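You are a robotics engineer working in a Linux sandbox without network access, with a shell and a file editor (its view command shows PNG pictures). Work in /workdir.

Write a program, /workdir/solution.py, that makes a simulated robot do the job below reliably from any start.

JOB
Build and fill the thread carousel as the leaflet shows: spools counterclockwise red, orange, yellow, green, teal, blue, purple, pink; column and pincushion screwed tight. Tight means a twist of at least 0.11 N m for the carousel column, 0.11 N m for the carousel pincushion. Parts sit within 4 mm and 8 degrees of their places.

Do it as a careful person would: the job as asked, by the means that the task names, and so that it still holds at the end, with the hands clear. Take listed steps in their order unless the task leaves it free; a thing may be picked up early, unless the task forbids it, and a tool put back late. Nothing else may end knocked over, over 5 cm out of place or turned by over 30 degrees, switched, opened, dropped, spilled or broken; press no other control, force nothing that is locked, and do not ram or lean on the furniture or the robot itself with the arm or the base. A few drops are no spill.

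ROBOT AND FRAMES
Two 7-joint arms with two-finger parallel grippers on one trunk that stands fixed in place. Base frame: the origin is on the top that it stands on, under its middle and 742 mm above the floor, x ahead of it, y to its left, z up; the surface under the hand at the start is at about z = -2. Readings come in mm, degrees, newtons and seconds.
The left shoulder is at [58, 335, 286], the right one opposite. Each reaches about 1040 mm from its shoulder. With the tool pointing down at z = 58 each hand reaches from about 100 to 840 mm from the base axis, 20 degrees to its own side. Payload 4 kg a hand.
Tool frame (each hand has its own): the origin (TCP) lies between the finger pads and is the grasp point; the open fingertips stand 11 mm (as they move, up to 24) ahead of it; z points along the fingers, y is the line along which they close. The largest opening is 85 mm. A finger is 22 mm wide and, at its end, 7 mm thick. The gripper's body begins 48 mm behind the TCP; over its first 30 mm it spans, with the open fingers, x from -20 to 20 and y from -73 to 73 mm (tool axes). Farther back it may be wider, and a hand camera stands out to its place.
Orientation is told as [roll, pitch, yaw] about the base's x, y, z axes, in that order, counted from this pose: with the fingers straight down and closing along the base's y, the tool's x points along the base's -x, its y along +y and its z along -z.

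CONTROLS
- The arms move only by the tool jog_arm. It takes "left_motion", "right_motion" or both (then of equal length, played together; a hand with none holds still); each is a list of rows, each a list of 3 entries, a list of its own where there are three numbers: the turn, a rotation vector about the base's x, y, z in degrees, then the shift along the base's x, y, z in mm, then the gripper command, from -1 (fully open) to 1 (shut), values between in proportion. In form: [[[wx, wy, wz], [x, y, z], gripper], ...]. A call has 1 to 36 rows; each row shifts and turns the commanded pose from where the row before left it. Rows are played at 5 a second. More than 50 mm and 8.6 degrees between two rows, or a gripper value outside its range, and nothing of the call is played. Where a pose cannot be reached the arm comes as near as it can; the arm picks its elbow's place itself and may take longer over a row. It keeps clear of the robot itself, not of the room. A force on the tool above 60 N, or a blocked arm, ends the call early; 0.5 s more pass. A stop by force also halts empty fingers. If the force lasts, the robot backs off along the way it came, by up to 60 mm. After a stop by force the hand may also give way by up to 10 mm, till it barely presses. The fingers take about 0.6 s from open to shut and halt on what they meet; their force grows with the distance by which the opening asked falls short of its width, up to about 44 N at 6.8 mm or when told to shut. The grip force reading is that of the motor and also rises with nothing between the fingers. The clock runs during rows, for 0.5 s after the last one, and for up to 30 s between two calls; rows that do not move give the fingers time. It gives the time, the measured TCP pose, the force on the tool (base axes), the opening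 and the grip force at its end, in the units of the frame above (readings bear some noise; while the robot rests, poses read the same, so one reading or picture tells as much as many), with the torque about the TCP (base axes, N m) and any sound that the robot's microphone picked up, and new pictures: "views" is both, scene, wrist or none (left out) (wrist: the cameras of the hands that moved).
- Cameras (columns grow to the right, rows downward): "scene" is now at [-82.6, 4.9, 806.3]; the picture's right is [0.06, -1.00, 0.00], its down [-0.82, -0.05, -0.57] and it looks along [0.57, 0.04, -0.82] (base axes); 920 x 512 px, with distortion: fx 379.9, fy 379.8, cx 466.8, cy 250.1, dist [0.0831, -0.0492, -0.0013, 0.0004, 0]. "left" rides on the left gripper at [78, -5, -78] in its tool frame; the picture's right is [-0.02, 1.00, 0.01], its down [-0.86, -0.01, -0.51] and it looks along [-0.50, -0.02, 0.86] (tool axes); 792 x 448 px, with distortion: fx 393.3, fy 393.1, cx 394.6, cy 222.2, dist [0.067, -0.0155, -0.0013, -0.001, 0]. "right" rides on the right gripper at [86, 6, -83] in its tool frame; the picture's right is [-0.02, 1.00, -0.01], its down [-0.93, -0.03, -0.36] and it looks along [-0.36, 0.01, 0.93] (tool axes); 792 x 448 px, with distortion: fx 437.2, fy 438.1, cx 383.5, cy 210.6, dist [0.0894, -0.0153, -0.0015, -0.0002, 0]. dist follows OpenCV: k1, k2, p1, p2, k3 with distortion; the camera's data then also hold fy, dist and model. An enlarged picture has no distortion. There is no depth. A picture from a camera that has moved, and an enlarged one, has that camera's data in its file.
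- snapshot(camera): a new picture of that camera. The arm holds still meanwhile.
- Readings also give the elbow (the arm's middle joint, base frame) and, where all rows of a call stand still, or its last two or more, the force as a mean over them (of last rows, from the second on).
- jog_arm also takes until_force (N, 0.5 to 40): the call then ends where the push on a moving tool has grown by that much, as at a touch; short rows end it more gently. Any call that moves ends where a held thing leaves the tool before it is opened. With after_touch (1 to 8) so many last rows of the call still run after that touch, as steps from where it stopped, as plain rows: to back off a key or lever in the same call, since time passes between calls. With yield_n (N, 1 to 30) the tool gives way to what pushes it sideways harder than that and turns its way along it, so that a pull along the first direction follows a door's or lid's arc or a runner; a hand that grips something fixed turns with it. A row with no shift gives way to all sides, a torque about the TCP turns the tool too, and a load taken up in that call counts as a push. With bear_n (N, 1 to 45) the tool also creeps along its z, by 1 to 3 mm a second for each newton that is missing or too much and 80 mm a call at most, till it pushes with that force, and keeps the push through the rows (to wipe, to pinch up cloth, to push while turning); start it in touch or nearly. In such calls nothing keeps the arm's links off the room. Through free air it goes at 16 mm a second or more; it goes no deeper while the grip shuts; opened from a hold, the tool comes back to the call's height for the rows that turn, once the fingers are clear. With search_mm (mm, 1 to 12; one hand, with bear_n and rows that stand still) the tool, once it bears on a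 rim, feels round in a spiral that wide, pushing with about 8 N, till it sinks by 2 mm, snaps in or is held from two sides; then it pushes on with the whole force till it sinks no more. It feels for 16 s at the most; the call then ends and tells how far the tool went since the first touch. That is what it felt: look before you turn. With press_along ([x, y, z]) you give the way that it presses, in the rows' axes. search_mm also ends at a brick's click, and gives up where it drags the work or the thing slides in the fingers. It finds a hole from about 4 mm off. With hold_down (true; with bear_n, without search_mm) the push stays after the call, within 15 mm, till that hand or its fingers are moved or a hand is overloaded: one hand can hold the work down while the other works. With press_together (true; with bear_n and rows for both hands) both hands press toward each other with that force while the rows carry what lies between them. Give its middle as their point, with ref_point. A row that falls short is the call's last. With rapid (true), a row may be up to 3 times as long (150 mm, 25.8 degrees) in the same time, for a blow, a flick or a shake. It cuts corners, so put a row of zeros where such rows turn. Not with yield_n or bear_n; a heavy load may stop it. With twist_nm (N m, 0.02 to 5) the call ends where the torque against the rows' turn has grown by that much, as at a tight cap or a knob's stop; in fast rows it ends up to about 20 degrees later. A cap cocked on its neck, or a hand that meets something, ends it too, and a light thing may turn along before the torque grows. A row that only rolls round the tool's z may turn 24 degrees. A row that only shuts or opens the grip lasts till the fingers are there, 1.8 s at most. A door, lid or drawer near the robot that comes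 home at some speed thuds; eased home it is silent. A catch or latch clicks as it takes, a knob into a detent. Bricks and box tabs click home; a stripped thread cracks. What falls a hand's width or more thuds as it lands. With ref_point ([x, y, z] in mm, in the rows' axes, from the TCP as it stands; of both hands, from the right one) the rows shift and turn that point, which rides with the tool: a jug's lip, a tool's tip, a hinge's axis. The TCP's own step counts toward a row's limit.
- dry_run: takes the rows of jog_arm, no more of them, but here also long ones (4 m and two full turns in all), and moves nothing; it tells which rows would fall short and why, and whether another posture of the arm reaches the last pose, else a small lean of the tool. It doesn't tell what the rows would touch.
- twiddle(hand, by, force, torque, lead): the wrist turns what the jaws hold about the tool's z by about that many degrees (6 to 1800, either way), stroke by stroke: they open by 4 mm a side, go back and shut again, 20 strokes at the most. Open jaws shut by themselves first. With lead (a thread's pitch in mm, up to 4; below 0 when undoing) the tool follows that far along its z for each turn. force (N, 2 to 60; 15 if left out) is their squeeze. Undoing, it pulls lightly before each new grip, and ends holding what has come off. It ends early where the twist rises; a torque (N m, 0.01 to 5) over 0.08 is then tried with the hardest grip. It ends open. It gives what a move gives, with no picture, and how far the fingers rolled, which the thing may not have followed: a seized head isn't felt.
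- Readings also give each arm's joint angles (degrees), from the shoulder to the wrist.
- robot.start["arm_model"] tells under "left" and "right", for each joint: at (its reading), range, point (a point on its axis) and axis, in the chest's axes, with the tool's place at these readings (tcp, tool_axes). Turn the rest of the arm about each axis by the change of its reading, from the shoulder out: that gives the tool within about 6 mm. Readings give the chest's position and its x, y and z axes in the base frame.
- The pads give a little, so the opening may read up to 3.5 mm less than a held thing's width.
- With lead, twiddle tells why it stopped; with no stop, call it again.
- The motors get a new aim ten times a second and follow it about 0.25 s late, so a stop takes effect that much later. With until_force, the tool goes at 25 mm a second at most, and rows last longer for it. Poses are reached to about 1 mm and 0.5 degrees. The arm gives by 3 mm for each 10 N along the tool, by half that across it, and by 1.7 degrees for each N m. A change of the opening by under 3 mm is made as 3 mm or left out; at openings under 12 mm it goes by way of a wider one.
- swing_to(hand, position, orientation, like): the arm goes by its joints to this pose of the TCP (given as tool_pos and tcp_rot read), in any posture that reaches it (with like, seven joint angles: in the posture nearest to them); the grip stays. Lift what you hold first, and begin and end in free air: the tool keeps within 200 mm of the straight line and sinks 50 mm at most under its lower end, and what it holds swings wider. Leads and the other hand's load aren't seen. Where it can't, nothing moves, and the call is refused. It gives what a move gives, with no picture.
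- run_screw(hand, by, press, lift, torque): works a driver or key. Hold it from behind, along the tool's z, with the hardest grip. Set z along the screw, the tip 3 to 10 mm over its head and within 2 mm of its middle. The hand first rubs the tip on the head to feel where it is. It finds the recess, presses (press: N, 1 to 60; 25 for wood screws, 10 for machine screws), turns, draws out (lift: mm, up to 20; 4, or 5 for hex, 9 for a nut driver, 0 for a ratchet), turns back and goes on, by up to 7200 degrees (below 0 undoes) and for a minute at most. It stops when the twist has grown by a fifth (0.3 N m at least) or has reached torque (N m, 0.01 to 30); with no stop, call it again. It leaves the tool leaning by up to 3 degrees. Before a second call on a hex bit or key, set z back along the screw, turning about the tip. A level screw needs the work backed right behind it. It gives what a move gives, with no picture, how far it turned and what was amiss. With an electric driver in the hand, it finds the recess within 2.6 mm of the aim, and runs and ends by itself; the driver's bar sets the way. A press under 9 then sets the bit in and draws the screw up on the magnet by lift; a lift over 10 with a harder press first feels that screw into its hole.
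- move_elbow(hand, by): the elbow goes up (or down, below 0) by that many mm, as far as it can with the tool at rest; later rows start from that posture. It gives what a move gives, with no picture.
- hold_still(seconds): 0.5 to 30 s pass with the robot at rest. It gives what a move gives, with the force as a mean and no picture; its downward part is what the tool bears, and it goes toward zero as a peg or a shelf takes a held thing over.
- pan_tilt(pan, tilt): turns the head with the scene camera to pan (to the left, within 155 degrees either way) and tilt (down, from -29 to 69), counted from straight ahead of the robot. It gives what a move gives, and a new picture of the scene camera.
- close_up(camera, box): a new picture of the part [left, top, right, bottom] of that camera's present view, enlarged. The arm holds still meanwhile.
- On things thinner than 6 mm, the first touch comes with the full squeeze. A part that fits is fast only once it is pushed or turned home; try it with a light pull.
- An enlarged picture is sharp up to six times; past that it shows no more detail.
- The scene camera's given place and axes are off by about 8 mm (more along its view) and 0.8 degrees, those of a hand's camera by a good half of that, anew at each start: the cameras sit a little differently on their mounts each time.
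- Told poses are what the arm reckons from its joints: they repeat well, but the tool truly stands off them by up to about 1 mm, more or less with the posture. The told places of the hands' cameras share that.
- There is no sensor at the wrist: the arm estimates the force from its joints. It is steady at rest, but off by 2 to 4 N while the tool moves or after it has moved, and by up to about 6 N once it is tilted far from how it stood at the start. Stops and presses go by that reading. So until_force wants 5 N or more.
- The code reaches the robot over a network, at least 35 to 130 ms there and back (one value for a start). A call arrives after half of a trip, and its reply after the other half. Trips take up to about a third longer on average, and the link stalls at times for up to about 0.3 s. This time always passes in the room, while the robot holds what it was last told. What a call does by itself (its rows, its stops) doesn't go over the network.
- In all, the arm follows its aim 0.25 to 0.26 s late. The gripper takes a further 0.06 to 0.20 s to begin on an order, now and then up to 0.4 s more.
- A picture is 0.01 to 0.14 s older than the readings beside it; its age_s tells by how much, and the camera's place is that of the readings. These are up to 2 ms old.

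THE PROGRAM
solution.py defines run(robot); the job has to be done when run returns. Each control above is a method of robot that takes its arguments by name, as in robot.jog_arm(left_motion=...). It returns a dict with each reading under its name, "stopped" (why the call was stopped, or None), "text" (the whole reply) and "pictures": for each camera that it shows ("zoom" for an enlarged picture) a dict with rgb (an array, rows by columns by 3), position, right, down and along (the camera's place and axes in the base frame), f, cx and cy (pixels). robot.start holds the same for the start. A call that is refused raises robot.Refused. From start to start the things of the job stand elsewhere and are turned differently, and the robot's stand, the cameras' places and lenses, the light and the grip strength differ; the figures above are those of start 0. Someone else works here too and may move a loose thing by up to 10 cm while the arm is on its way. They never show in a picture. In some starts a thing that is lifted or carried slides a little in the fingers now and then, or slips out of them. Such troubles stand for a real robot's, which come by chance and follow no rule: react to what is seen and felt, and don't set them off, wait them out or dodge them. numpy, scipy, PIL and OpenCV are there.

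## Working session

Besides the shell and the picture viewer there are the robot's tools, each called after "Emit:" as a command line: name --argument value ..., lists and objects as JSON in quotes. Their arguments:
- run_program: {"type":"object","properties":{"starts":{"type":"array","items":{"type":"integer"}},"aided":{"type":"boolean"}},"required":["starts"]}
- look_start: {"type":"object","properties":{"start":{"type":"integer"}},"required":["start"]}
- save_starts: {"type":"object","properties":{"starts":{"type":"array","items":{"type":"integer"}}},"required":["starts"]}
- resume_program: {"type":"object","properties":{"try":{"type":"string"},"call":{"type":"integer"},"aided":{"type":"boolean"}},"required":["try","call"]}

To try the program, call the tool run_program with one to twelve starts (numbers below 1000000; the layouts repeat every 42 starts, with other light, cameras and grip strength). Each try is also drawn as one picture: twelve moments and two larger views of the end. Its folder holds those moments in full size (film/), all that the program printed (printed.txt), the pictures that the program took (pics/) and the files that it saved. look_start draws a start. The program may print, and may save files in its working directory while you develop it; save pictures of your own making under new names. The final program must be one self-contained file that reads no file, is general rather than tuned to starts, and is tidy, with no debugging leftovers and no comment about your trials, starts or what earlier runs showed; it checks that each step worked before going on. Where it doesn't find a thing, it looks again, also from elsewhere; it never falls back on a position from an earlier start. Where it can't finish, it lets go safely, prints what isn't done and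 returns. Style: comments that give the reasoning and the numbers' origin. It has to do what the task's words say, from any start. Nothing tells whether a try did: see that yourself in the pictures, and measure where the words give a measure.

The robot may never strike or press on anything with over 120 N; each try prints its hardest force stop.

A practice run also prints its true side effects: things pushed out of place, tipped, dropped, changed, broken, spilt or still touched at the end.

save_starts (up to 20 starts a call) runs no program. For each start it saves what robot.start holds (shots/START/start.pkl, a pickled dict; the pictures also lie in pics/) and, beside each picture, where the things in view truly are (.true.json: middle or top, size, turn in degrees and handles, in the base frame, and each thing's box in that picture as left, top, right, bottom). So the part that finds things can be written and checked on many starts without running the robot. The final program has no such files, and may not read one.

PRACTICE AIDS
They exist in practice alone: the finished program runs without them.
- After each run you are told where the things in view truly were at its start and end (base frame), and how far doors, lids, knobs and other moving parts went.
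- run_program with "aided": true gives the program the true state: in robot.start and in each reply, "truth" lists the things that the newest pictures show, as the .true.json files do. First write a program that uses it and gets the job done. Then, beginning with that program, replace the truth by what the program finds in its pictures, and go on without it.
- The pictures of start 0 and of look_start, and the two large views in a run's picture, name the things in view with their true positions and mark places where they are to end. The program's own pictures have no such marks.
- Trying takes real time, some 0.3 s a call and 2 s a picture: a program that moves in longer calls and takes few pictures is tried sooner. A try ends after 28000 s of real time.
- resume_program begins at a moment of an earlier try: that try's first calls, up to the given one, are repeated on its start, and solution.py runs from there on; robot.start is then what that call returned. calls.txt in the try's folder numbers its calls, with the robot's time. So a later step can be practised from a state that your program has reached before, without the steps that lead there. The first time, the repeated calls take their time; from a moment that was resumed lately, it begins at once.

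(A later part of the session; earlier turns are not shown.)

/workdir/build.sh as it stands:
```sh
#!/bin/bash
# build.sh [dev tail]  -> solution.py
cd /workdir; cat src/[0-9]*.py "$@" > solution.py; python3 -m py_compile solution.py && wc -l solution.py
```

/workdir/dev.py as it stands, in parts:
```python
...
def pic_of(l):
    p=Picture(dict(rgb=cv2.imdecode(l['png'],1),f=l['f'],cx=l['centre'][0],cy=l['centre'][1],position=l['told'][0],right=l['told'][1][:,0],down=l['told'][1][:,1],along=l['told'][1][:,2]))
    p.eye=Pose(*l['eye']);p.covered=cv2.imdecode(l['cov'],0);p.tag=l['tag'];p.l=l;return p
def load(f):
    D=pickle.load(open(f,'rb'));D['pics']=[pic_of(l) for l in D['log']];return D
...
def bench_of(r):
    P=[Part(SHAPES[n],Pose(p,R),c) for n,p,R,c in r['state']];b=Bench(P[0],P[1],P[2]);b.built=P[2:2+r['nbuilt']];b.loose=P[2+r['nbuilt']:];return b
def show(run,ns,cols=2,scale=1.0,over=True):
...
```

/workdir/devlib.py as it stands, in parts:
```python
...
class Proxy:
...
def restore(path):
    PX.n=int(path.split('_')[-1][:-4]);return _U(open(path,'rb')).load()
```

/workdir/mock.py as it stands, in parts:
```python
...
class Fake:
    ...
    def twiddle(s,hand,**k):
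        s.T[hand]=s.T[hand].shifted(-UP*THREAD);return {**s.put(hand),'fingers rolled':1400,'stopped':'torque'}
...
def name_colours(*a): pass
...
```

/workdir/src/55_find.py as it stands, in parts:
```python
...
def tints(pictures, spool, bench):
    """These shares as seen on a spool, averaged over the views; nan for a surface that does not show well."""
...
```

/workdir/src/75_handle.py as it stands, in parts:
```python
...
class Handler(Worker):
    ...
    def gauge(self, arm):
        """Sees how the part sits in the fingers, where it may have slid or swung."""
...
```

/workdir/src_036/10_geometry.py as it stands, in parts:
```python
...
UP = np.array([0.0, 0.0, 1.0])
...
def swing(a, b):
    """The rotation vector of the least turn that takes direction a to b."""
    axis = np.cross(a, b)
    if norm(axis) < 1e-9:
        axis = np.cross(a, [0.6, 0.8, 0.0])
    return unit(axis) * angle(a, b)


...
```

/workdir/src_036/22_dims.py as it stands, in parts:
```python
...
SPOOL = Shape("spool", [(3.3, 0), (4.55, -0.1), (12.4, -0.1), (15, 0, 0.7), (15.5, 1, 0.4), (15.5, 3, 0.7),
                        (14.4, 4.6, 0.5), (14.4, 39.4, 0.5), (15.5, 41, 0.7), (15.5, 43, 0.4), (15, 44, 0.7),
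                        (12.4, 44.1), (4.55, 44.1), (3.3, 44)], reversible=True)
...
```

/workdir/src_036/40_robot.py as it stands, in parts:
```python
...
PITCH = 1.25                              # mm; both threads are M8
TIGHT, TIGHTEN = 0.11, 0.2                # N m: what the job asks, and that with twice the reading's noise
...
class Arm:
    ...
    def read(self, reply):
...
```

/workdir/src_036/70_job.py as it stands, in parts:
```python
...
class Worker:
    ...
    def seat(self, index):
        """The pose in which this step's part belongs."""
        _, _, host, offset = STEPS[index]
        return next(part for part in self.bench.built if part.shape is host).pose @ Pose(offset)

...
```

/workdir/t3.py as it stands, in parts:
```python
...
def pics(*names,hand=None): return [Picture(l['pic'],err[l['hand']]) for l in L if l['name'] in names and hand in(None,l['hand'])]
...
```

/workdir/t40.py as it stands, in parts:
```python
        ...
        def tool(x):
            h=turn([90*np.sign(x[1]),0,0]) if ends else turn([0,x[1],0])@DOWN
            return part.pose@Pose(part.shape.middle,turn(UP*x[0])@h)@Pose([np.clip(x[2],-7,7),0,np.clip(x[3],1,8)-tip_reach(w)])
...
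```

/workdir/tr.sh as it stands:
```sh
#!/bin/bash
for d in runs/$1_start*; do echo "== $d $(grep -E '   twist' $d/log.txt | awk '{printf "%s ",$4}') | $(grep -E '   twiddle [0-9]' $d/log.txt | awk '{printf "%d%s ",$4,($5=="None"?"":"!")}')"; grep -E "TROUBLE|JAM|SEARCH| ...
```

Emit:
run_program --starts '[37,73,78,74,77,80,72,215,224,226]' --aided true

```text
start 37: the program ran to its end; ended at 1304 s after 581 calls; force stops 0; side effects: none; picture: runs/038_start37/film.png
truly, at the start (base frame, mm): carousel base middle [519.0, 13.0, 45.0], turned -131.0 degrees; bearing ring middle [628.0, -371.0, 14.0], turned -85.0 degrees; large turntable middle [447.0, -277.0, 28.0], turned -24.0 degrees; carousel spool middle [357.0, 35.0, 30.0], turned 18.0 degrees; carousel spool middle [602.0, 129.0, 30.0], turned -164.0 degrees; carousel spool middle [601.0, 257.0, 30.0], turned -156.0 degrees; carousel spool middle [372.0, 173.0, 30.0], turned 12.0 degrees; carousel spool middle [498.0, 149.0, 30.0], turned 169.0 degrees; carousel spool middle [540.0, 203.0, 30.0], turned -151.0 degrees; carousel spool middle [387.0, 74.0, 30.0], turned 149.0 degrees; carousel spool middle [686.0, 209.0, 13.0], turned -90.0 degrees; small turntable middle [439.0, 348.0, 22.0], turned -161.0 degrees; carousel bobbin middle [427.0, -123.0, 14.0], turned 176.0 degrees; carousel thimble middle [341.0, -91.0, 7.0], turned 89.0 degrees; carousel bobbin middle [640.0, -37.0, 14.0], turned 63.0 degrees; carousel thimble middle [619.0, 296.0, 19.0], turned -103.0 degrees
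truly, at the end (base frame, mm): carousel base middle [519.0, 14.0, 45.0], turned -135.0 degrees; large turntable middle [519.0, 14.0, 60.0], turned 6.0 degrees; carousel spool middle [561.0, 67.0, 71.0], turned -2.0 degrees; carousel spool middle [512.0, 81.0, 71.0], turned -178.0 degrees; carousel spool middle [466.0, 56.0, 71.0], turned -168.0 degrees; carousel spool middle [451.0, 7.0, 71.0], turned -34.0 degrees; carousel spool middle [476.0, -39.0, 71.0], turned 157.0 degrees; carousel spool middle [526.0, -54.0, 71.0], turned -176.0 degrees; carousel spool middle [572.0, -29.0, 71.0], turned 176.0 degrees; carousel spool middle [586.0, 21.0, 71.0], turned 121.0 degrees; small turntable middle [518.0, 14.0, 135.0], turned 152.0 degrees; carousel bobbin middle [555.0, 37.0, 135.0], turned -121.0 degrees; carousel thimble middle [557.0, -7.0, 140.0], turned -5.0 degrees; carousel bobbin middle [520.0, -30.0, 135.0], turned 96.0 degrees; carousel thimble middle [481.0, -9.0, 140.0], turned -59.0 degrees; carousel bobbin middle [480.0, 34.0, 135.0], turned -167.0 degrees
[581] END 20 of 20

start 73: the program ran to its end; ended at 1329 s after 575 calls; force stops 0; side effects: none; picture: runs/038_start73/film.png
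truly, at the start (base frame, mm): carousel base middle [436.0, -35.0, 39.0], turned 122.0 degrees; bearing ring middle [498.0, -183.0, 7.0], turned 8.0 degrees; large turntable middle [606.0, -266.0, 21.0], turned 32.0 degrees; carousel spool middle [417.0, 226.0, 23.0], turned 107.0 degrees; carousel spool middle [289.0, 79.0, 23.0], turned 0.0 degrees; carousel spool middle [357.0, 325.0, 23.0], turned -77.0 degrees; carousel spool middle [519.0, 132.0, 23.0], turned 158.0 degrees; carousel spool middle [412.0, -162.0, 23.0], turned -4.0 degrees; carousel spool middle [376.0, 152.0, 23.0], turned -81.0 degrees; carousel spool middle [256.0, 45.0, 23.0], turned 89.0 degrees; carousel spool middle [410.0, 124.0, 23.0], turned -14.0 degrees; small turntable middle [226.0, 230.0, 15.0], turned -17.0 degrees; carousel bobbin middle [712.0, -126.0, 7.0], turned 171.0 degrees; carousel thimble middle [154.0, 101.0, 1.0], turned 131.0 degrees; carousel bobbin middle [663.0, -110.0, 7.0], turned 161.0 degrees; carousel thimble middle [312.0, 297.0, 12.0], turned -108.0 degrees
truly, at the end (base frame, mm): carousel base middle [434.0, -33.0, 39.0], turned 114.0 degrees; large turntable middle [435.0, -33.0, 53.0], turned 53.0 degrees; carousel spool middle [475.0, 21.0, 64.0], turned 80.0 degrees; carousel spool middle [425.0, 34.0, 64.0], turned -37.0 degrees; carousel spool middle [381.0, 8.0, 64.0], turned -92.0 degrees; carousel spool middle [367.0, -43.0, 64.0], turned 121.0 degrees; carousel spool middle [393.0, -87.0, 64.0], turned -11.0 degrees; carousel spool middle [444.0, -100.0, 64.0], turned -109.0 degrees; carousel spool middle [489.0, -74.0, 64.0], turned 140.0 degrees; carousel spool middle [502.0, -23.0, 64.0], turned -51.0 degrees; small turntable middle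 [435.0, -33.0, 128.0], turned -58.0 degrees; carousel bobbin middle [458.0, -70.0, 128.0], turned -118.0 degrees; carousel thimble middle [478.0, -31.0, 133.0], turned 147.0 degrees; carousel bobbin middle [391.0, -35.0, 128.0], turned 173.0 degrees; carousel thimble middle [414.0, -71.0, 133.0], turned -27.0 degrees; carousel bobbin middle [455.0, 6.0, 128.0], turned 35.0 degrees
[575] END 20 of 20

start 78: the program ran to its end; ended at 1598 s after 681 calls; force stops 0; side effects: none; picture: runs/038_start78/film.png
truly, at the start (base frame, mm): carousel base middle [515.0, -64.0, 46.0], turned 103.0 degrees; bearing ring middle [626.0, -436.0, 14.0], turned -169.0 degrees; large turntable middle [424.0, -317.0, 28.0], turned 178.0 degrees; carousel spool middle [387.0, -38.0, 30.0], turned 154.0 degrees; carousel spool middle [421.0, 143.0, 30.0], turned -1.0 degrees; carousel spool middle [536.0, 124.0, 30.0], turned 85.0 degrees; carousel spool middle [666.0, -66.0, 30.0], turned -99.0 degrees; carousel spool middle [673.0, 283.0, 30.0], turned 78.0 degrees; carousel spool middle [721.0, 163.0, 13.0], turned 92.0 degrees; carousel spool middle [642.0, 86.0, 30.0], turned -143.0 degrees; carousel spool middle [703.0, -34.0, 13.0], turned 77.0 degrees; small turntable middle [510.0, 361.0, 19.0], turned -30.0 degrees; carousel bobbin middle [639.0, -273.0, 14.0], turned -138.0 degrees; carousel thimble middle [574.0, 157.0, 19.0], turned -114.0 degrees; carousel bobbin middle [625.0, -226.0, 14.0], turned 104.0 degrees; carousel thimble middle [391.0, 313.0, 7.0], turned 77.0 degrees
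truly, at the end (base frame, mm): carousel base middle [515.0, -65.0, 46.0], turned 97.0 degrees; large turntable middle [515.0, -65.0, 60.0], turned -153.0 degrees; carousel spool middle [576.0, -34.0, 71.0], turned 141.0 degrees; carousel spool middle [537.0, 0.0, 71.0], turned -55.0 degrees; carousel spool middle [485.0, -3.0, 71.0], turned 71.0 degrees; carousel spool middle [450.0, -43.0, 71.0], turned -93.0 degrees; carousel spool middle [454.0, -95.0, 71.0], turned 34.0 degrees; carousel spool middle [493.0, -130.0, 71.0], turned -49.0 degrees; carousel spool middle [545.0, -125.0, 71.0], turned -149.0 degrees; carousel spool middle [579.0, -86.0, 71.0], turned -3.0 degrees; small turntable middle [515.0, -65.0, 135.0], turned -95.0 degrees; carousel bobbin middle [479.0, -40.0, 135.0], turned 178.0 degrees; carousel thimble middle [476.0, -83.0, 140.0], turned 112.0 degrees; carousel bobbin middle [555.0, -46.0, 135.0], turned 118.0 degrees; carousel thimble middle [551.0, -90.0, 140.0], turned -92.0 degrees; carousel bobbin middle [511.0, -108.0, 135.0], turned 43.0 degrees
[681] END 20 of 20

start 74: the program ran to its end; ended at 1233 s after 531 calls; force stops 0; side effects: none; picture: runs/038_start74/film.png
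truly, at the start (base frame, mm): carousel base middle [450.0, 120.0, 47.0], turned 69.0 degrees; bearing ring middle [608.0, -125.0, 16.0], turned 165.0 degrees; large turntable middle [475.0, -190.0, 30.0], turned -106.0 degrees; carousel spool middle [599.0, 308.0, 32.0], turned 94.0 degrees; carousel spool middle [628.0, 495.0, 14.0], turned -33.0 degrees; carousel spool middle [524.0, 449.0, 32.0], turned 91.0 degrees; carousel spool middle [570.0, 403.0, 32.0], turned 156.0 degrees; carousel spool middle [488.0, 351.0, 32.0], turned -112.0 degrees; carousel spool middle [592.0, -25.0, 32.0], turned 7.0 degrees; carousel spool middle [618.0, 90.0, 32.0], turned 75.0 degrees; carousel spool middle [560.0, 345.0, 32.0], turned 24.0 degrees; small turntable middle [383.0, 377.0, 24.0], turned -82.0 degrees; carousel bobbin middle [315.0, 140.0, 10.0], turned 101.0 degrees; carousel thimble middle [431.0, -64.0, 21.0], turned -24.0 degrees; carousel bobbin middle [584.0, -279.0, 16.0], turned -148.0 degrees; carousel thimble middle [351.0, 227.0, 21.0], turned -151.0 degrees
truly, at the end (base frame, mm): carousel base middle [450.0, 120.0, 47.0], turned 63.0 degrees; large turntable middle [450.0, 120.0, 62.0], turned -80.0 degrees; carousel spool middle [489.0, 176.0, 73.0], turned 70.0 degrees; carousel spool middle [438.0, 187.0, 73.0], turned -128.0 degrees; carousel spool middle [395.0, 159.0, 73.0], turned 75.0 degrees; carousel spool middle [383.0, 108.0, 73.0], turned 61.0 degrees; carousel spool middle [411.0, 64.0, 73.0], turned -156.0 degrees; carousel spool middle [462.0, 52.0, 73.0], turned 1.0 degrees; carousel spool middle [506.0, 81.0, 73.0], turned 90.0 degrees; carousel spool middle [517.0, 131.0, 73.0], turned -41.0 degrees; small turntable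 middle [450.0, 120.0, 137.0], turned -125.0 degrees; carousel bobbin middle [494.0, 116.0, 137.0], turned 36.0 degrees; carousel thimble middle [475.0, 156.0, 142.0], turned -11.0 degrees; carousel bobbin middle [425.0, 84.0, 137.0], turned -105.0 degrees; carousel thimble middle [407.0, 124.0, 142.0], turned -67.0 degrees; carousel bobbin middle [432.0, 160.0, 137.0], turned 130.0 degrees
[531] END 20 of 20

start 77: the program ran to its end; ended at 1306 s after 575 calls; force stops 0; side effects: none; picture: runs/038_start77/film.png
truly, at the start (base frame, mm): carousel base middle [487.0, -105.0, 40.0], turned 82.0 degrees; bearing ring middle [592.0, -454.0, 9.0], turned -44.0 degrees; large turntable middle [468.0, -364.0, 23.0], turned -123.0 degrees; carousel spool middle [384.0, 125.0, 25.0], turned 72.0 degrees; carousel spool middle [543.0, 59.0, 25.0], turned -61.0 degrees; carousel spool middle [486.0, 69.0, 25.0], turned 126.0 degrees; carousel spool middle [602.0, 232.0, 25.0], turned -3.0 degrees; carousel spool middle [612.0, 57.0, 25.0], turned 159.0 degrees; carousel spool middle [447.0, 103.0, 25.0], turned -115.0 degrees; carousel spool middle [501.0, 145.0, 25.0], turned 155.0 degrees; carousel spool middle [542.0, 225.0, 25.0], turned 162.0 degrees; small turntable middle [392.0, 258.0, 17.0], turned 19.0 degrees; carousel bobbin middle [540.0, -187.0, 9.0], turned -95.0 degrees; carousel thimble middle [452.0, -232.0, 14.0], turned -144.0 degrees; carousel bobbin middle [369.0, -190.0, 9.0], turned 128.0 degrees; carousel thimble middle [675.0, 28.0, 2.0], turned 75.0 degrees
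truly, at the end (base frame, mm): carousel base middle [486.0, -104.0, 40.0], turned 76.0 degrees; large turntable middle [486.0, -104.0, 55.0], turned -101.0 degrees; carousel spool middle [542.0, -66.0, 66.0], turned 47.0 degrees; carousel spool middle [499.0, -37.0, 66.0], turned -87.0 degrees; carousel spool middle [447.0, -48.0, 66.0], turned 119.0 degrees; carousel spool middle [419.0, -92.0, 66.0], turned -69.0 degrees; carousel spool middle [430.0, -142.0, 66.0], turned 121.0 degrees; carousel spool middle [473.0, -171.0, 66.0], turned -140.0 degrees; carousel spool middle [525.0, -160.0, 66.0], turned 149.0 degrees; carousel spool middle [553.0, -116.0, 66.0], turned 98.0 degrees; small turntable middle [486.0, -104.0, 130.0], turned -16.0 degrees; carousel bobbin middle [454.0, -134.0, 130.0], turned 151.0 degrees; carousel thimble middle [444.0, -92.0, 135.0], turned 170.0 degrees; carousel bobbin middle [475.0, -62.0, 130.0], turned 92.0 degrees; carousel thimble middle [496.0, -146.0, 135.0], turned -48.0 degrees; carousel bobbin middle [528.0, -116.0, 130.0], turned -31.0 degrees
[575] END 20 of 20

start 80: the program ran to its end; ended at 1200 s after 533 calls; force stops 0; side effects: none; picture: runs/038_start80/film.png
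truly, at the start (base frame, mm): carousel base middle [511.0, -40.0, 41.0], turned 101.0 degrees; bearing ring middle [697.0, -415.0, 8.0], turned 145.0 degrees; large turntable middle [502.0, -351.0, 24.0], turned 57.0 degrees; carousel spool middle [479.0, 110.0, 26.0], turned -33.0 degrees; carousel spool middle [623.0, 289.0, 26.0], turned 92.0 degrees; carousel spool middle [515.0, 275.0, 26.0], turned 109.0 degrees; carousel spool middle [578.0, 100.0, 26.0], turned -91.0 degrees; carousel spool middle [365.0, 57.0, 26.0], turned -110.0 degrees; carousel spool middle [663.0, -170.0, 26.0], turned -119.0 degrees; carousel spool middle [629.0, 112.0, 26.0], turned -63.0 degrees; carousel spool middle [614.0, 181.0, 26.0], turned 22.0 degrees; small turntable middle [358.0, 258.0, 18.0], turned 55.0 degrees; carousel bobbin middle [398.0, -88.0, 10.0], turned 102.0 degrees; carousel thimble middle [582.0, -225.0, 15.0], turned 16.0 degrees; carousel bobbin middle [403.0, -231.0, 10.0], turned 27.0 degrees; carousel thimble middle [498.0, 56.0, 15.0], turned -118.0 degrees
truly, at the end (base frame, mm): carousel base middle [511.0, -40.0, 41.0], turned 98.0 degrees; large turntable middle [511.0, -40.0, 56.0], turned 93.0 degrees; carousel spool middle [557.0, 11.0, 67.0], turned -54.0 degrees; carousel spool middle [508.0, 28.0, 67.0], turned 60.0 degrees; carousel spool middle [461.0, 6.0, 67.0], turned 106.0 degrees; carousel spool middle [443.0, -43.0, 67.0], turned -79.0 degrees; carousel spool middle [465.0, -89.0, 67.0], turned -117.0 degrees; carousel spool middle [514.0, -107.0, 67.0], turned -112.0 degrees; carousel spool middle [561.0, -86.0, 67.0], turned -54.0 degrees; carousel spool middle [579.0, -36.0, 67.0], turned -33.0 degrees; small turntable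 middle [511.0, -40.0, 131.0], turned 15.0 degrees; carousel bobbin middle [554.0, -29.0, 131.0], turned 70.0 degrees; carousel thimble middle [522.0, 2.0, 136.0], turned 80.0 degrees; carousel bobbin middle [500.0, -82.0, 131.0], turned 34.0 degrees; carousel thimble middle [543.0, -70.0, 136.0], turned -12.0 degrees; carousel bobbin middle [480.0, -9.0, 131.0], turned 1.0 degrees
[533] END 20 of 20

start 72: the program ran to its end; ended at 1204 s after 535 calls; force stops 0; side effects: none; picture: runs/038_start72/film.png
truly, at the start (base frame, mm): carousel base middle [495.0, 81.0, 45.0], turned 14.0 degrees; bearing ring middle [628.0, -162.0, 14.0], turned -136.0 degrees; large turntable middle [437.0, -237.0, 28.0], turned -22.0 degrees; carousel spool middle [586.0, 263.0, 30.0], turned 73.0 degrees; carousel spool middle [439.0, 230.0, 30.0], turned 160.0 degrees; carousel spool middle [513.0, 309.0, 30.0], turned -74.0 degrees; carousel spool middle [600.0, 198.0, 30.0], turned 73.0 degrees; carousel spool middle [600.0, -81.0, 30.0], turned 18.0 degrees; carousel spool middle [359.0, 255.0, 30.0], turned -96.0 degrees; carousel spool middle [608.0, 331.0, 30.0], turned -147.0 degrees; carousel spool middle [571.0, 398.0, 30.0], turned -158.0 degrees; small turntable middle [419.0, 406.0, 22.0], turned 15.0 degrees; carousel bobbin middle [629.0, -21.0, 14.0], turned -109.0 degrees; carousel thimble middle [371.0, 157.0, 19.0], turned -134.0 degrees; carousel bobbin middle [452.0, -74.0, 14.0], turned 139.0 degrees; carousel thimble middle [360.0, 97.0, 19.0], turned -164.0 degrees
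truly, at the end (base frame, mm): carousel base middle [496.0, 82.0, 45.0], turned 9.0 degrees; bearing ring middle [496.0, 82.0, 34.0], turned -121.0 degrees; large turntable middle [496.0, 82.0, 60.0], turned 1.0 degrees; carousel spool middle [543.0, 130.0, 71.0], turned 50.0 degrees; carousel spool middle [496.0, 150.0, 71.0], turned 146.0 degrees; carousel spool middle [448.0, 129.0, 71.0], turned -89.0 degrees; carousel spool middle [428.0, 81.0, 71.0], turned 19.0 degrees; carousel spool middle [449.0, 33.0, 71.0], turned 13.0 degrees; carousel spool middle [497.0, 14.0, 71.0], turned -120.0 degrees; carousel spool middle [545.0, 34.0, 71.0], turned -139.0 degrees; carousel spool middle [565.0, 82.0, 71.0], turned 117.0 degrees; small turntable middle [496.0, 82.0, 135.0], turned -37.0 degrees; carousel bobbin middle [456.0, 65.0, 135.0], turned -94.0 degrees; carousel thimble middle [491.0, 38.0, 140.0], turned -59.0 degrees; carousel bobbin middle [501.0, 125.0, 135.0], turned 123.0 degrees; carousel thimble middle [461.0, 108.0, 140.0], turned 160.0 degrees
[535] END 20 of 20

start 215: the program ran to its end; ended at 1818 s after 738 calls; force stops 0; side effects: none; picture: runs/038_start215/film.png
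truly, at the start (base frame, mm): carousel base middle [598.0, 23.0, 39.0], turned -98.0 degrees; bearing ring middle [633.0, -361.0, 7.0], turned 11.0 degrees; large turntable middle [448.0, -295.0, 21.0], turned -6.0 degrees; carousel spool middle [480.0, 228.0, 23.0], turned -69.0 degrees; carousel spool middle [479.0, 98.0, 23.0], turned -68.0 degrees; carousel spool middle [402.0, 179.0, 23.0], turned -180.0 degrees; carousel spool middle [343.0, 52.0, 6.0], turned 88.0 degrees; carousel spool middle [623.0, 118.0, 23.0], turned 85.0 degrees; carousel spool middle [537.0, 358.0, 23.0], turned -154.0 degrees; carousel spool middle [525.0, 293.0, 23.0], turned 86.0 degrees; carousel spool middle [654.0, 277.0, 23.0], turned 112.0 degrees; small turntable middle [434.0, 357.0, 15.0], turned 65.0 degrees; carousel bobbin middle [645.0, -257.0, 7.0], turned -27.0 degrees; carousel thimble middle [643.0, 389.0, 0.0], turned 166.0 degrees; carousel bobbin middle [354.0, -159.0, 1.0], turned 83.0 degrees; carousel thimble middle [418.0, 222.0, 12.0], turned -38.0 degrees
truly, at the end (base frame, mm): carousel base middle [597.0, 24.0, 39.0], turned -104.0 degrees; large turntable middle [597.0, 24.0, 53.0], turned 10.0 degrees; carousel spool middle [636.0, 79.0, 64.0], turned -84.0 degrees; carousel spool middle [585.0, 90.0, 64.0], turned -70.0 degrees; carousel spool middle [542.0, 62.0, 64.0], turned 127.0 degrees; carousel spool middle [530.0, 12.0, 64.0], turned 136.0 degrees; carousel spool middle [558.0, -31.0, 64.0], turned 66.0 degrees; carousel spool middle [609.0, -43.0, 64.0], turned 171.0 degrees; carousel spool middle [653.0, -15.0, 64.0], turned 81.0 degrees; carousel spool middle [665.0, 35.0, 64.0], turned 57.0 degrees; small turntable middle [597.0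, 24.0, 128.0], turned 24.0 degrees; carousel bobbin middle [562.0, 50.0, 128.0], turned -33.0 degrees; carousel thimble middle [632.0, -2.0, 133.0], turned -111.0 degrees; carousel bobbin middle [592.0, -20.0, 128.0], turned 173.0 degrees; carousel thimble middle [602.0, 67.0, 133.0], turned -13.0 degrees; carousel bobbin middle [637.0, 42.0, 128.0], turned -139.0 degrees
[738] END 20 of 20

start 224: the program ran to its end; ended at 1305 s after 596 calls; force stops 0; side effects: none; picture: runs/038_start224/film.png
truly, at the start (base frame, mm): carousel base middle [440.0, 64.0, 41.0], turned 102.0 degrees; bearing ring middle [696.0, -156.0, 7.0], turned -77.0 degrees; large turntable middle [516.0, -194.0, 24.0], turned 155.0 degrees; carousel spool middle [392.0, 249.0, 26.0], turned 179.0 degrees; carousel spool middle [475.0, 263.0, 26.0], turned -39.0 degrees; carousel spool middle [525.0, 432.0, 26.0], turned -179.0 degrees; carousel spool middle [568.0, 180.0, 26.0], turned -78.0 degrees; carousel spool middle [554.0, 334.0, 26.0], turned -109.0 degrees; carousel spool middle [607.0, 442.0, 26.0], turned -87.0 degrees; carousel spool middle [613.0, 377.0, 26.0], turned 148.0 degrees; carousel spool middle [547.0, 270.0, 26.0], turned -17.0 degrees; small turntable middle [393.0, 416.0, 18.0], turned 169.0 degrees; carousel bobbin middle [677.0, 88.0, 4.0], turned -90.0 degrees; carousel thimble middle [478.0, 216.0, 15.0], turned 95.0 degrees; carousel bobbin middle [384.0, 166.0, 10.0], turned 162.0 degrees; carousel thimble middle [521.0, -57.0, 15.0], turned 12.0 degrees
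truly, at the end (base frame, mm): carousel base middle [440.0, 67.0, 41.0], turned 96.0 degrees; bearing ring middle [440.0, 67.0, 30.0], turned -83.0 degrees; large turntable middle [440.0, 66.0, 56.0], turned -178.0 degrees; carousel spool middle [486.0, 116.0, 67.0], turned 156.0 degrees; carousel spool middle [438.0, 134.0, 67.0], turned -61.0 degrees; carousel spool middle [391.0, 112.0, 67.0], turned 147.0 degrees; carousel spool middle [372.0, 64.0, 67.0], turned -132.0 degrees; carousel spool middle [393.0, 16.0, 67.0], turned -166.0 degrees; carousel spool middle [443.0, -2.0, 67.0], turned -141.0 degrees; carousel spool middle [490.0, 20.0, 67.0], turned 124.0 degrees; carousel spool middle [508.0, 69.0, 67.0], turned -68.0 degrees; small turntable middle [440.0, 66.0, 131.0], turned 116.0 degrees; carousel bobbin middle [415.0, 30.0, 131.0], turned 127.0 degrees; carousel thimble middle [464.0, 102.0, 136.0], turned 150.0 degrees; carousel bobbin middle [420.0, 106.0, 131.0], turned 101.0 degrees; carousel thimble middle [396.0, 69.0, 136.0], turned 46.0 degrees
[596] END 20 of 20

start 226: the program ran to its end; ended at 1593 s after 709 calls; force stops 0; side effects: none; picture: runs/038_start226/film.png
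truly, at the start (base frame, mm): carousel base middle [476.0, 42.0, 38.0], turned 0.0 degrees; bearing ring middle [573.0, -296.0, 7.0], turned -29.0 degrees; large turntable middle [400.0, -238.0, 21.0], turned 55.0 degrees; carousel spool middle [585.0, 36.0, 23.0], turned 84.0 degrees; carousel spool middle [496.0, 455.0, 5.0], turned 4.0 degrees; carousel spool middle [468.0, 250.0, 23.0], turned -4.0 degrees; carousel spool middle [482.0, 384.0, 23.0], turned 166.0 degrees; carousel spool middle [393.0, 255.0, 23.0], turned 54.0 degrees; carousel spool middle [582.0, 255.0, 23.0], turned 105.0 degrees; carousel spool middle [528.0, 281.0, 23.0], turned 152.0 degrees; carousel spool middle [551.0, 370.0, 23.0], turned -75.0 degrees; small turntable middle [341.0, 358.0, 15.0], turned 139.0 degrees; carousel bobbin middle [447.0, 190.0, 7.0], turned 110.0 degrees; carousel thimble middle [607.0, -63.0, 0.0], turned 96.0 degrees; carousel bobbin middle [535.0, -125.0, 7.0], turned -178.0 degrees; carousel thimble middle [379.0, 164.0, 12.0], turned -121.0 degrees
truly, at the end (base frame, mm): carousel base middle [476.0, 42.0, 38.0], turned -2.0 degrees; large turntable middle [476.0, 42.0, 53.0], turned 80.0 degrees; carousel spool middle [532.0, 81.0, 64.0], turned 82.0 degrees; carousel spool middle [489.0, 109.0, 64.0], turned -129.0 degrees; carousel spool middle [438.0, 98.0, 64.0], turned -27.0 degrees; carousel spool middle [410.0, 54.0, 64.0], turned 74.0 degrees; carousel spool middle [421.0, 3.0, 64.0], turned 111.0 degrees; carousel spool middle [464.0, -25.0, 64.0], turned 70.0 degrees; carousel spool middle [515.0, -14.0, 64.0], turned 130.0 degrees; carousel spool middle [543.0, 30.0, 64.0], turned -156.0 degrees; small turntable middle [476.0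, 42.0, 128.0], turned 98.0 degrees; carousel bobbin middle [470.0, 85.0, 128.0], turned 97.0 degrees; carousel thimble middle [511.0, 69.0, 133.0], turned -112.0 degrees; carousel bobbin middle [517.0, 25.0, 128.0], turned -152.0 degrees; carousel thimble middle [435.0, 57.0, 133.0], turned -133.0 degrees; carousel bobbin middle [442.0, 14.0, 128.0], turned 90.0 degrees
[709] END 20 of 20
```

```bash
cd /workdir; ./tr.sh 038 170; grep -h "survey" runs/038_*/log.txt | cut -c1-200
```

```text
== runs/038_start215 0.29 1.14  | 180! 900 682! 900 531! 
[124 330s] TROUBLE the large turntable is not where it was
[422 957s] TROUBLE the column slipped
== runs/038_start224 0.35 0.59  | 910 682! 910 502! 
[151 308s] TROUBLE the red spool is not where it was
== runs/038_start226 0.13 0.09 0.17 0.82  | 910 682! 1! 900 502! 
[238 484s] TROUBLE the teal spool slipped
[401 803s] SEARCH column [-1.8 -1.9  5.6]
[454 1034s] TROUBLE the small turntable slipped
== runs/038_start37 0.23 0.18 0.25 0.55  | 900 682! 2! 900 500! 
== runs/038_start72 0.29 0.74  | 910 711! 920 502! 
[321 586s] SEARCH column [-0.6 -0.2  5.5]
== runs/038_start73 0.17 0.15 0.24 0.71  | 920 681! 2! 930 502! 
== runs/038_start74 0.27 0.50  | 920 711! 940 476! 
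== runs/038_start77 0.19 0.18 0.20 0.86  | 930 680! 2! 930 502! 
== runs/038_start78 0.41 0.56  | 920 553! 910 502! 
[598 1342s] TROUBLE the collar slipped
== runs/038_start80 0.26 0.21 0.22 0.81  | 910 682! 2! 900 501! 
[81 208s] survey 20 / 20 22 green spool [343.  53.   7.] t90 e1.6; thimble [642. 390.   1.] t87 e0.8; bobbin [ 355. -159.    1.] t89 e0.5 margin (10, 'red')
[189 512s] survey 19 / 19 30 green spool [343.  53.   8.] t89 e1.6; collar [ 558. -163.    9.] t0 e0.8; thimble [642. 391.   1.] t89 e0.7; bobbin [ 355. -159.    1.] t91 e0.3 margin (11, 'red')
[456 1014s] survey 10 / 10 14 thimble [642. 390.   1.] t87 e0.9; bobbin [356. -72.  -3.] t0 e0.7; bobbin [ 355. -159.    2.] t93 e0.6; column [647.  39. 100.] t60 e2.0 margin 0
[64 138s] survey 20 / 20 14 bearing ring [ 697. -156.    7.] t27 e1.5; collar [ 713. -313.    6.] t33 e0.9; bobbin [678.  87.   3.] t90 e0.7 margin (-3, 'yellow')
[179 351s] survey 18 / 18 14 collar [ 713. -313.    6.] t33 e0.9; bobbin [678.  87.   4.] t91 e0.6 margin (-2, 'yellow')
[65 143s] survey 20 / 20 14 orange spool [497. 455.   6.] t90 e1.5; thimble [607. -63.  -0.] t89 e1.0 margin (9, 'orange')
[272 541s] survey 14 / 14 14 teal spool [367. 227.  15.] t90 e1.9; thimble [607. -63.   0.] t89 e0.9 margin (10, 'teal')
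[490 1090s] survey 9 / 9 14 thimble [607. -63.   0.] t89 e1.0 margin 0
[65 139s] survey 20 / 20 14 pink spool [687. 209.  12.] t90 e1.9; thimble [342. -92.   8.] t86 e0.8 margin (10, 'purple')
[67 153s] survey 20 / 20 14 pincushion [646. 100.  22.] t25 e1.5 margin (8, 'orange')
[70 176s] survey 20 / 20 14 thimble [155. 101.   2.] t86 e0.9 margin (6, 'orange')
[65 145s] survey 20 / 20 14 orange spool [629. 495.  12.] t89 e1.9; bobbin [317. 140.   8.] t90 e1.0 margin (6, 'yellow')
[63 141s] survey 20 / 20 14 pincushion [ 658. -207.   16.] t20 e2.0; thimble [675.  28.   3.] t88 e1.1 margin (13, 'purple')
[63 143s] survey 20 / 20 14 pincushion [ 667. -153.   24.] t26 e2.0; blue spool [722. 164.  12.] t90 e1.9; pink spool [703. -34.  13.] t90 e1.9; bobbin [ 360. -148.    9.] t41 e0.9; thimble [391. 313.
[632 1400s] survey 2 / 2 14  margin 0
[63 137s] survey 20 / 20 14 bearing ring [ 697. -416.    7.] t32 e1.3; bobbin [ 403. -231.   10.] t0 e0.7 margin (12, 'orange')
```

```bash
cd /workdir && grep -n -B14 -A32 "TROUBLE the column slipped" runs/038_start215/log.txt | cut -c1-200; cat > t75.py <<'E'
from dev import *
import os
log=lambda *a,**k:None
for d in sorted(glob.glob('runs/03[1478]_start*')):
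    if not os.path.exists(d+'/pics.pkl'): continue
    f=open(d+'/pics.pkl','rb')
    try:
        r=pickle.load(f)
        while r['tag']!='survey': r=pickle.load(f)
    except Exception: continue
    b=bench_of(r);P=[pic_of(l) for l in r['pics'][1:]]
    name_colours(P,b);S=[p for p in b.loose if p.shape is SPOOL]
    m=min((p.cost[q.colour]+q.cost[p.colour]-p.cost[p.colour]-q.cost[q.colour],p.colour,q.colour) for p,q in itertools.combinations(S,2))
    print(d[5:],round(m[0]),m[1:],round(min(p.margin for p in S)),end=' | ')
    if d.endswith('224'):
        print()
        for p in S: print(p.colour,tints(P,p,b).round().tolist())
E
OMP_NUM_THREADS=1 timeout 500 python3 t75.py
```

```text
151-[400 898s]    sight large turntable 0.51 pins 0.56 shift [-0.3  0.1  0.3] spin -0.4 tilt 0.3
152-[400 898s]    seated 0.61 off [ 0.7 -0.2  0.4] tilt 0.1
153-[400 898s] checkpoint 10
154-[403 909s] inspect column 0.45 moved [ 0.4 -0.  -0.1] tilt 0
155-[406 912s] pick column right cost 0.0 open 40 score 0.47 moved [ 0.1  0.  -0. ]
156-[408 919s]    grip 26.0 at [-0.1 -0.3  0.4] F [-1.6 -1.2  0.2]
157-[411 924s]    sight large turntable 0.49 pins 0.50 shift [-0.3  0.2 -0.9] spin 0.5 tilt 0.3
158-[412 924s]    gauge 0.50 foot [ 0.1 -0.5 61.7] change [ 0.1 -0.1  0.2] lean [0.1 0.4]
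159-[416 928s]    over [-0.3  0.8 14.9] F [-0.8  0.4 -1.4]
160-[417 930s]    down [-0.4 -0.7  3.5] F [-2.5 -3.8 -3.9]
161-[417 930s] checkpoint screw
162-[418 952s]    ! twiddle stopped: the grip shut on nothing
163-[418 952s]    twiddle 180.0 the grip shut on nothing at [602.1  25.4 134.9] j7 4.5
164-[420 954s]    wrist 8.0 7.7
165:[422 957s] TROUBLE the column slipped
166-[422 957s] checkpoint trouble
167-[425 965s]    sight large turntable 0.56 pins 0.57 shift [ 1.3  0.1 -1.3] spin -0.7 tilt 0.3
168-[427 970s]    sight large turntable 0.52 pins 0.55 shift [-1.1 -0.4  1.7] spin 0.2 tilt 0.2
169-[427 970s]    seated 0.05 off [1.5 1.6 5.5] tilt 0.3
170-[429 973s]    sight large turntable 0.53 pins 0.54 shift [ 0.   0.2 -0.2] spin -0.0 tilt 0.4
171-[429 973s]    seated 0.06 off [-5.  -6.   5.5] tilt 1.1
172-[456 1014s]    sight large turntable 0.44 pins 0.48 shift [-0.4  0.2 -0.4] spin 0.4 tilt 0.2
173-[456 1014s]    small turntable 0.51 [434.3 357.5   1.9] tilt 0
174-[456 1014s] survey 10 / 10 14 thimble [642. 390.   1.] t87 e0.9; bobbin [356. -72.  -3.] t0 e0.7; bobbin [ 355. -159.    2.] t93 e0.6; column [647.  39. 100.] t60 e2.0 margin 0
175-[456 1014s] checkpoint 10
176-[461 1058s] inspect column 0.47 moved [ 0.8 -0.6  0.5] tilt 60
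177-[464 1064s] pick column left cost 16.9 open 40 score 0.62 moved [-0.5 -0.8  0. ]
178-[466 1070s]    grip 26.0 at [ 0.3 -0.4  0.8] F [ 0.3 -0.3  0.5]
179-[468 1071s]    gauge 0.65 foot [-34.3  -0.2  44.7] change [-0.3  0.2 -0.5] lean [  0.1 -52.4]
180-[468 1071s] put down column at [614.7 221.6   1.4] tilt 0 tool [-0.1 -0.8 -0.6]
181-[470 1082s]    at [0.2 0.3 0.4] F [ 0.1 -1.3  0.4] joints [-32.9  75.8 -47.1  64.1  -3.4  68.7 110.8]
182-[474 1092s] inspect column 0.50 moved [-1.  -0.4 -0.3] tilt 0
183-[477 1096s] pick column left cost 0.0 open 40 score 0.54 moved [-0.4 -0.1  0. ]
184-[479 1102s]    grip 25.7 at [ 0.1  0.4 -0.7] F [0.7 0.2 0.3]
185-[482 1107s]    sight large turntable 0.52 pins 0.53 shift [ 0.4 -0.2  1. ] spin -0.5 tilt 0.3
186-[483 1107s]    gauge 0.46 foot [ 0.   0.3 60.2] change [-0.2  0.2 -0.2] lean [-0.1  0.5]
187-[487 1111s]    over [ 0.1  1.  15.1] F [ 1.4 -0.4  0.3]
188-[488 1113s]    down [-0.3  0.4  5.3] F [0.8 0.9 0.2]
189-[488 1113s] checkpoint screw
190-[489 1174s]    twiddle 900.0 None at [598.2  23.3 127.9] j7 164.4
191-[490 1240s]    ! twiddle stopped: the twist at the wrist rose to the torque asked for
192-[490 1240s]    twiddle 682.0 the twist at the wrist rose to the torque asked for at [598.5  23.6 126.1] j7 111.3
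193-[492 1244s]    wrist -0.6 11.5
194-[496 1249s]    twist 0.29
195-[499 1252s]    sight large turntable 0.52 pins 0.54 shift [ 0.2 -0.  -0.3] spin -0.0 tilt 0.3
196-[499 1252s]    seated 0.45 off [ 0.1 -0.2 -0.7] tilt 0.2
197-[499 1252s] checkpoint 11
031_start20 22 ('orange', 'yellow') 9 | 031_start21 20 ('red', 'orange') 1 | 031_start22 25 ('orange', 'yellow') 10 | 031_start23 16 ('orange', 'yellow') 1 | 031_start24 22 ('orange', 'red') 7 | 031_start25 23 ('teal', 'blue') 8 | 031_start26 17 ('orange', 'yellow') 3 | 031_start27 13 ('yellow', 'orange') 2 | 031_start29 23 ('red', 'orange') 8 | 034_start154 28 ('orange', 'yellow') 13 | 034_start196 28 ('blue', 'purple') 11 | 034_start28 28 ('orange', 'red') 13 | 034_start59 26 ('orange', 'yellow') 11 | 034_start60 25 ('orange', 'yellow') 11 | 034_start70 26 ('orange', 'yellow') 12 | 037_start31 16 ('orange', 'yellow') 1 | 037_start33 22 ('orange', 'yellow') 10 | 037_start34 16 ('orange', 'yellow') 3 | 037_start36 17 ('purple', 'pink') 4 | 037_start37 26 ('orange', 'yellow') 10 | 037_start39 11 ('orange', 'yellow') 1 | 037_start73 18 ('orange', 'yellow') 6 | 037_start76 20 ('orange', 'yellow') 5 | 038_start215 28 ('yellow', 'orange') 10 | 038_start224 11 ('orange', 'yellow') -3 | 
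green [[28.0, 42.0, 30.0], [27.0, 48.0, 25.0]]
teal [[20.0, 38.0, 41.0], [19.0, 42.0, 39.0]]
red [[56.0, 23.0, 21.0], [76.0, 16.0, 9.0]]
orange [[47.0, 33.0, 19.0], [66.0, 27.0, 7.0]]
pink [[36.0, 30.0, 34.0], [49.0, 25.0, 25.0]]
purple [[35.0, 23.0, 42.0], [43.0, 22.0, 35.0]]
blue [[21.0, 28.0, 51.0], [26.0, 28.0, 46.0]]
yellow [[51.0, 40.0, 9.0], [57.0, 39.0, 4.0]]
038_start226 21 ('yellow', 'orange') 9 | 038_start37 26 ('orange', 'yellow') 10 | 038_start72 23 ('orange', 'yellow') 8 | 038_start73 18 ('orange', 'yellow') 6 | 038_start74 15 ('yellow', 'orange') 6 | 038_start77 27 ('purple', 'pink') 13 | 038_start78 22 ('purple', 'pink') 5 | 038_start80 26 ('orange', 'yellow') 12 | 
```

```bash
cd /workdir && sed -n 408,423p runs/038_start215/calls.txt | cut -c1-420; grep -h -A1 "   down" runs/03[0-8]*/log.txt | grep -B1 "checkpoint screw" | grep down | awk '{print $4,$5,$6,$7}' | tr -d '[]F' | awk '{printf "%s ",$3}'; cat t34.py | head -20; cat tail_res.py
```

```text
408 918.6 s jog_arm
409 920.2 s jog_arm
410 924.3 s jog_arm
411 924.4 s close_up
412 924.7 s close_up
413 925.8 s jog_arm
414 926.6 s jog_arm
415 927.4 s jog_arm
416 928.2 s jog_arm
417 930.4 s jog_arm
418 951.9 s twiddle
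419 953.5 s jog_arm
420 954.5 s jog_arm
421 955.4 s jog_arm
422 956.8 s jog_arm
423 959.6 s jog_arm
5.9 6.3 4.6 5.9 5.6 5.9 5.3 6.3 5.6 5.9 4.8 6.3 6.1 6.6 5.7 6.1 5.5 6.2 5. 6.7 5.1 6.4 5.9 6.4 5.3 6.3 5.3 5.3 5.5 6.2 5.7 6.2 6. 5.5 6.4 5.5 6.1 4.7 6. 5.4 5.1 6.3 5.3 5.6 5.6 5.6 6.2 5.4 6.4 6.1 6. 6.5 5.1 6.3 5.4 6. 6.3 6.3 4.9 6.2 5.5 5.9 5.4 6.7 5.6 6.3 3.5 5.3 5.7 5.3 5.8 5.8 5.8 5.8 6.1 4.8 6.1 6.1 6.5 5.5 6.3 4.9 5.9 4.8 5.9 exec(open('dev.py').read())
import io
class Proxy: pass
PX=None
class _U(pickle.Unpickler):
    def persistent_load(s,k): return PX if k=='robot' else globals()[k[1:]] if k[0]=='#' else SHAPES[k]
def st(p): return _U(open(p,'rb')).load()
if __name__=='__main__':
  for f in sorted(glob.glob('runs/025_start47/state_*.pkl'),key=lambda f:int(f.split('_')[-1][:-4]))[-6:]:
    j=st(f);a=j.arms[1];print(f,a.joints,a.tool.p,a.tool.axis,a.elbow,a.posture(a.tool))
def run(robot):
    global PX
    cv2.setNumThreads(1)
    PX=Proxy(robot)
    job=restore('/workdir/runs/034_start196/state_589.pkl')
    try:
        job.build();log('END',job.steps_done,'of',len(STEPS),level=0)
    except BaseException: log(traceback.format_exc(),level=1);log(traceback.format_exc().split('\n')[-2],level=0)
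```

```bash
cd /workdir && OMP_NUM_THREADS=1 python3 -c "
from dev import *
show('038_start215',[411,412,427,429],2,0.9)"
```

```text
(no output)
```

View /workdir/pics/m.png

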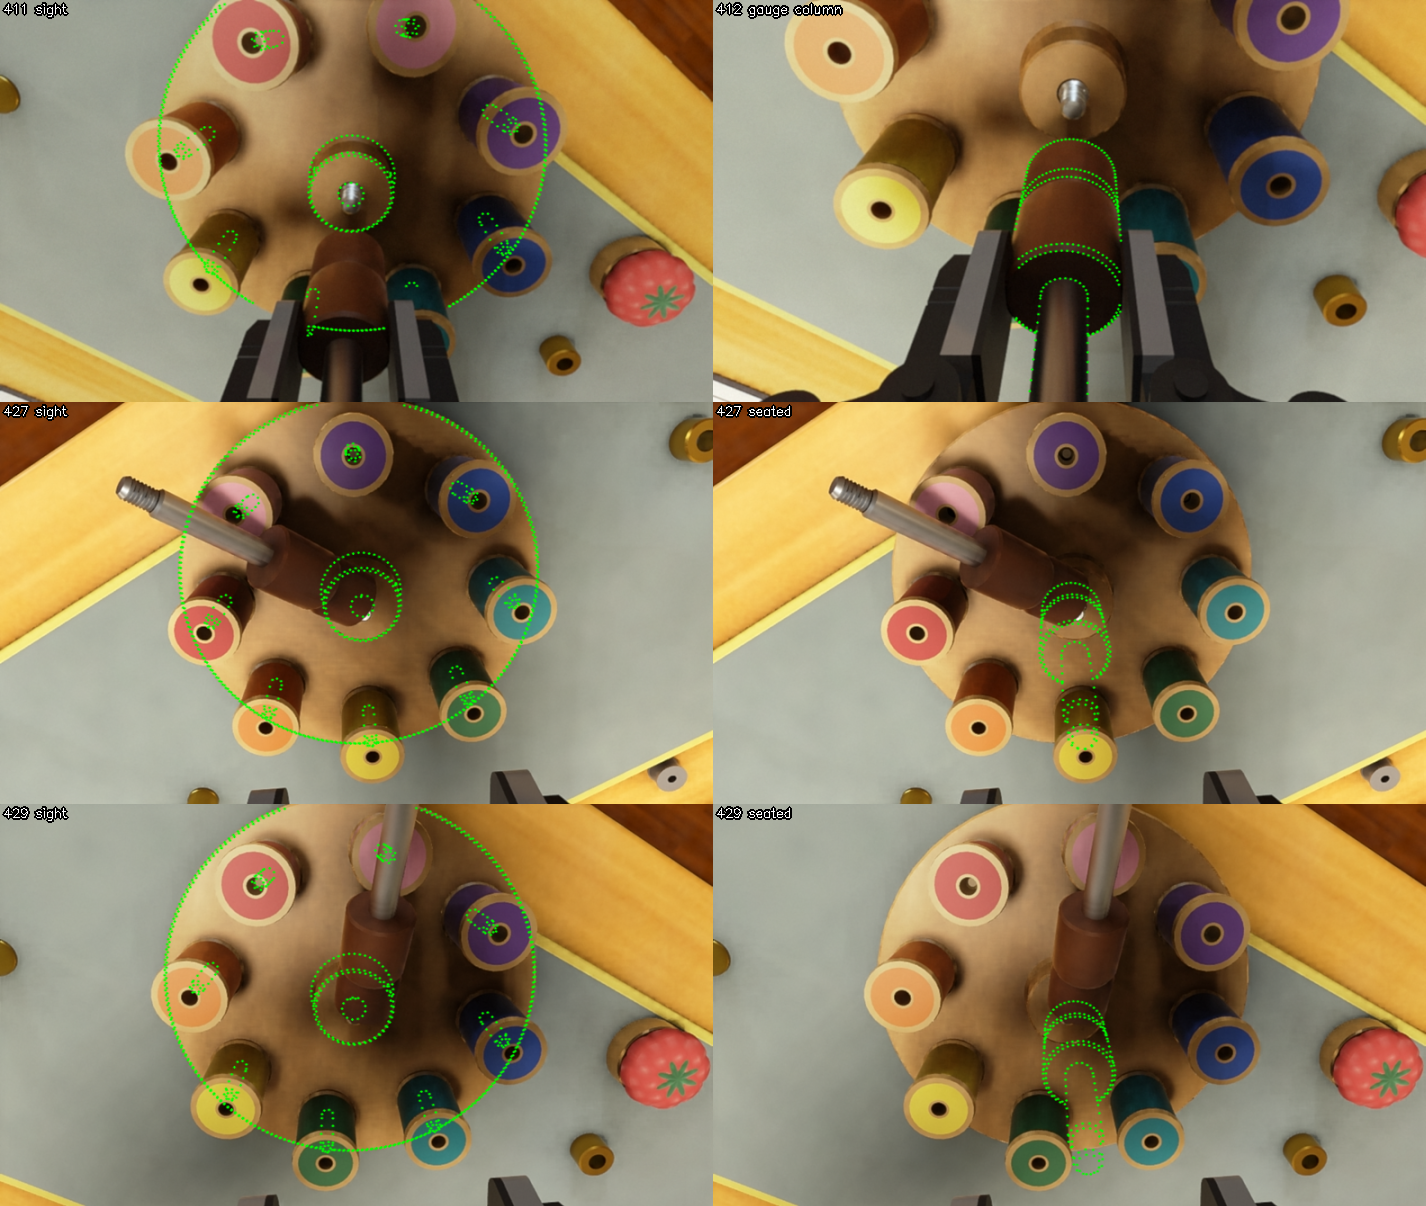

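```bash
cd /workdir && cat > tail_x.py <<'E'
def run(robot):
    global PX
    cv2.setNumThreads(1)
    PX=Proxy(robot)
    job=restore('/workdir/runs/038_start215/state_417.pkl')
    try:
        arm=job.active
        print(robot.start['text'][:1500])
        print('aim-tool',arm.aim.p-arm.tool.p,'seat',job.seat(10).p,'tool',arm.tool.p,arm.tool.axis)
        job.gauge(arm)
        print('held',arm.held.p,swing(-UP,arm.held.axis),arm.load.pose.p-job.seat(10).p)
        r=arm.read(PX.twiddle(hand=arm.side,by=1800,force=10,torque=TIGHTEN,lead=PITCH))
        print(r['text'][:1500])
        job.gauge(arm)
    except BaseException: log(traceback.format_exc(),level=0)
E
./build.sh devlib.py tail_x.py; ls runs/038_start215/state_417.pkl
```

```text
2148 solution.py
runs/038_start215/state_417.pkl
```

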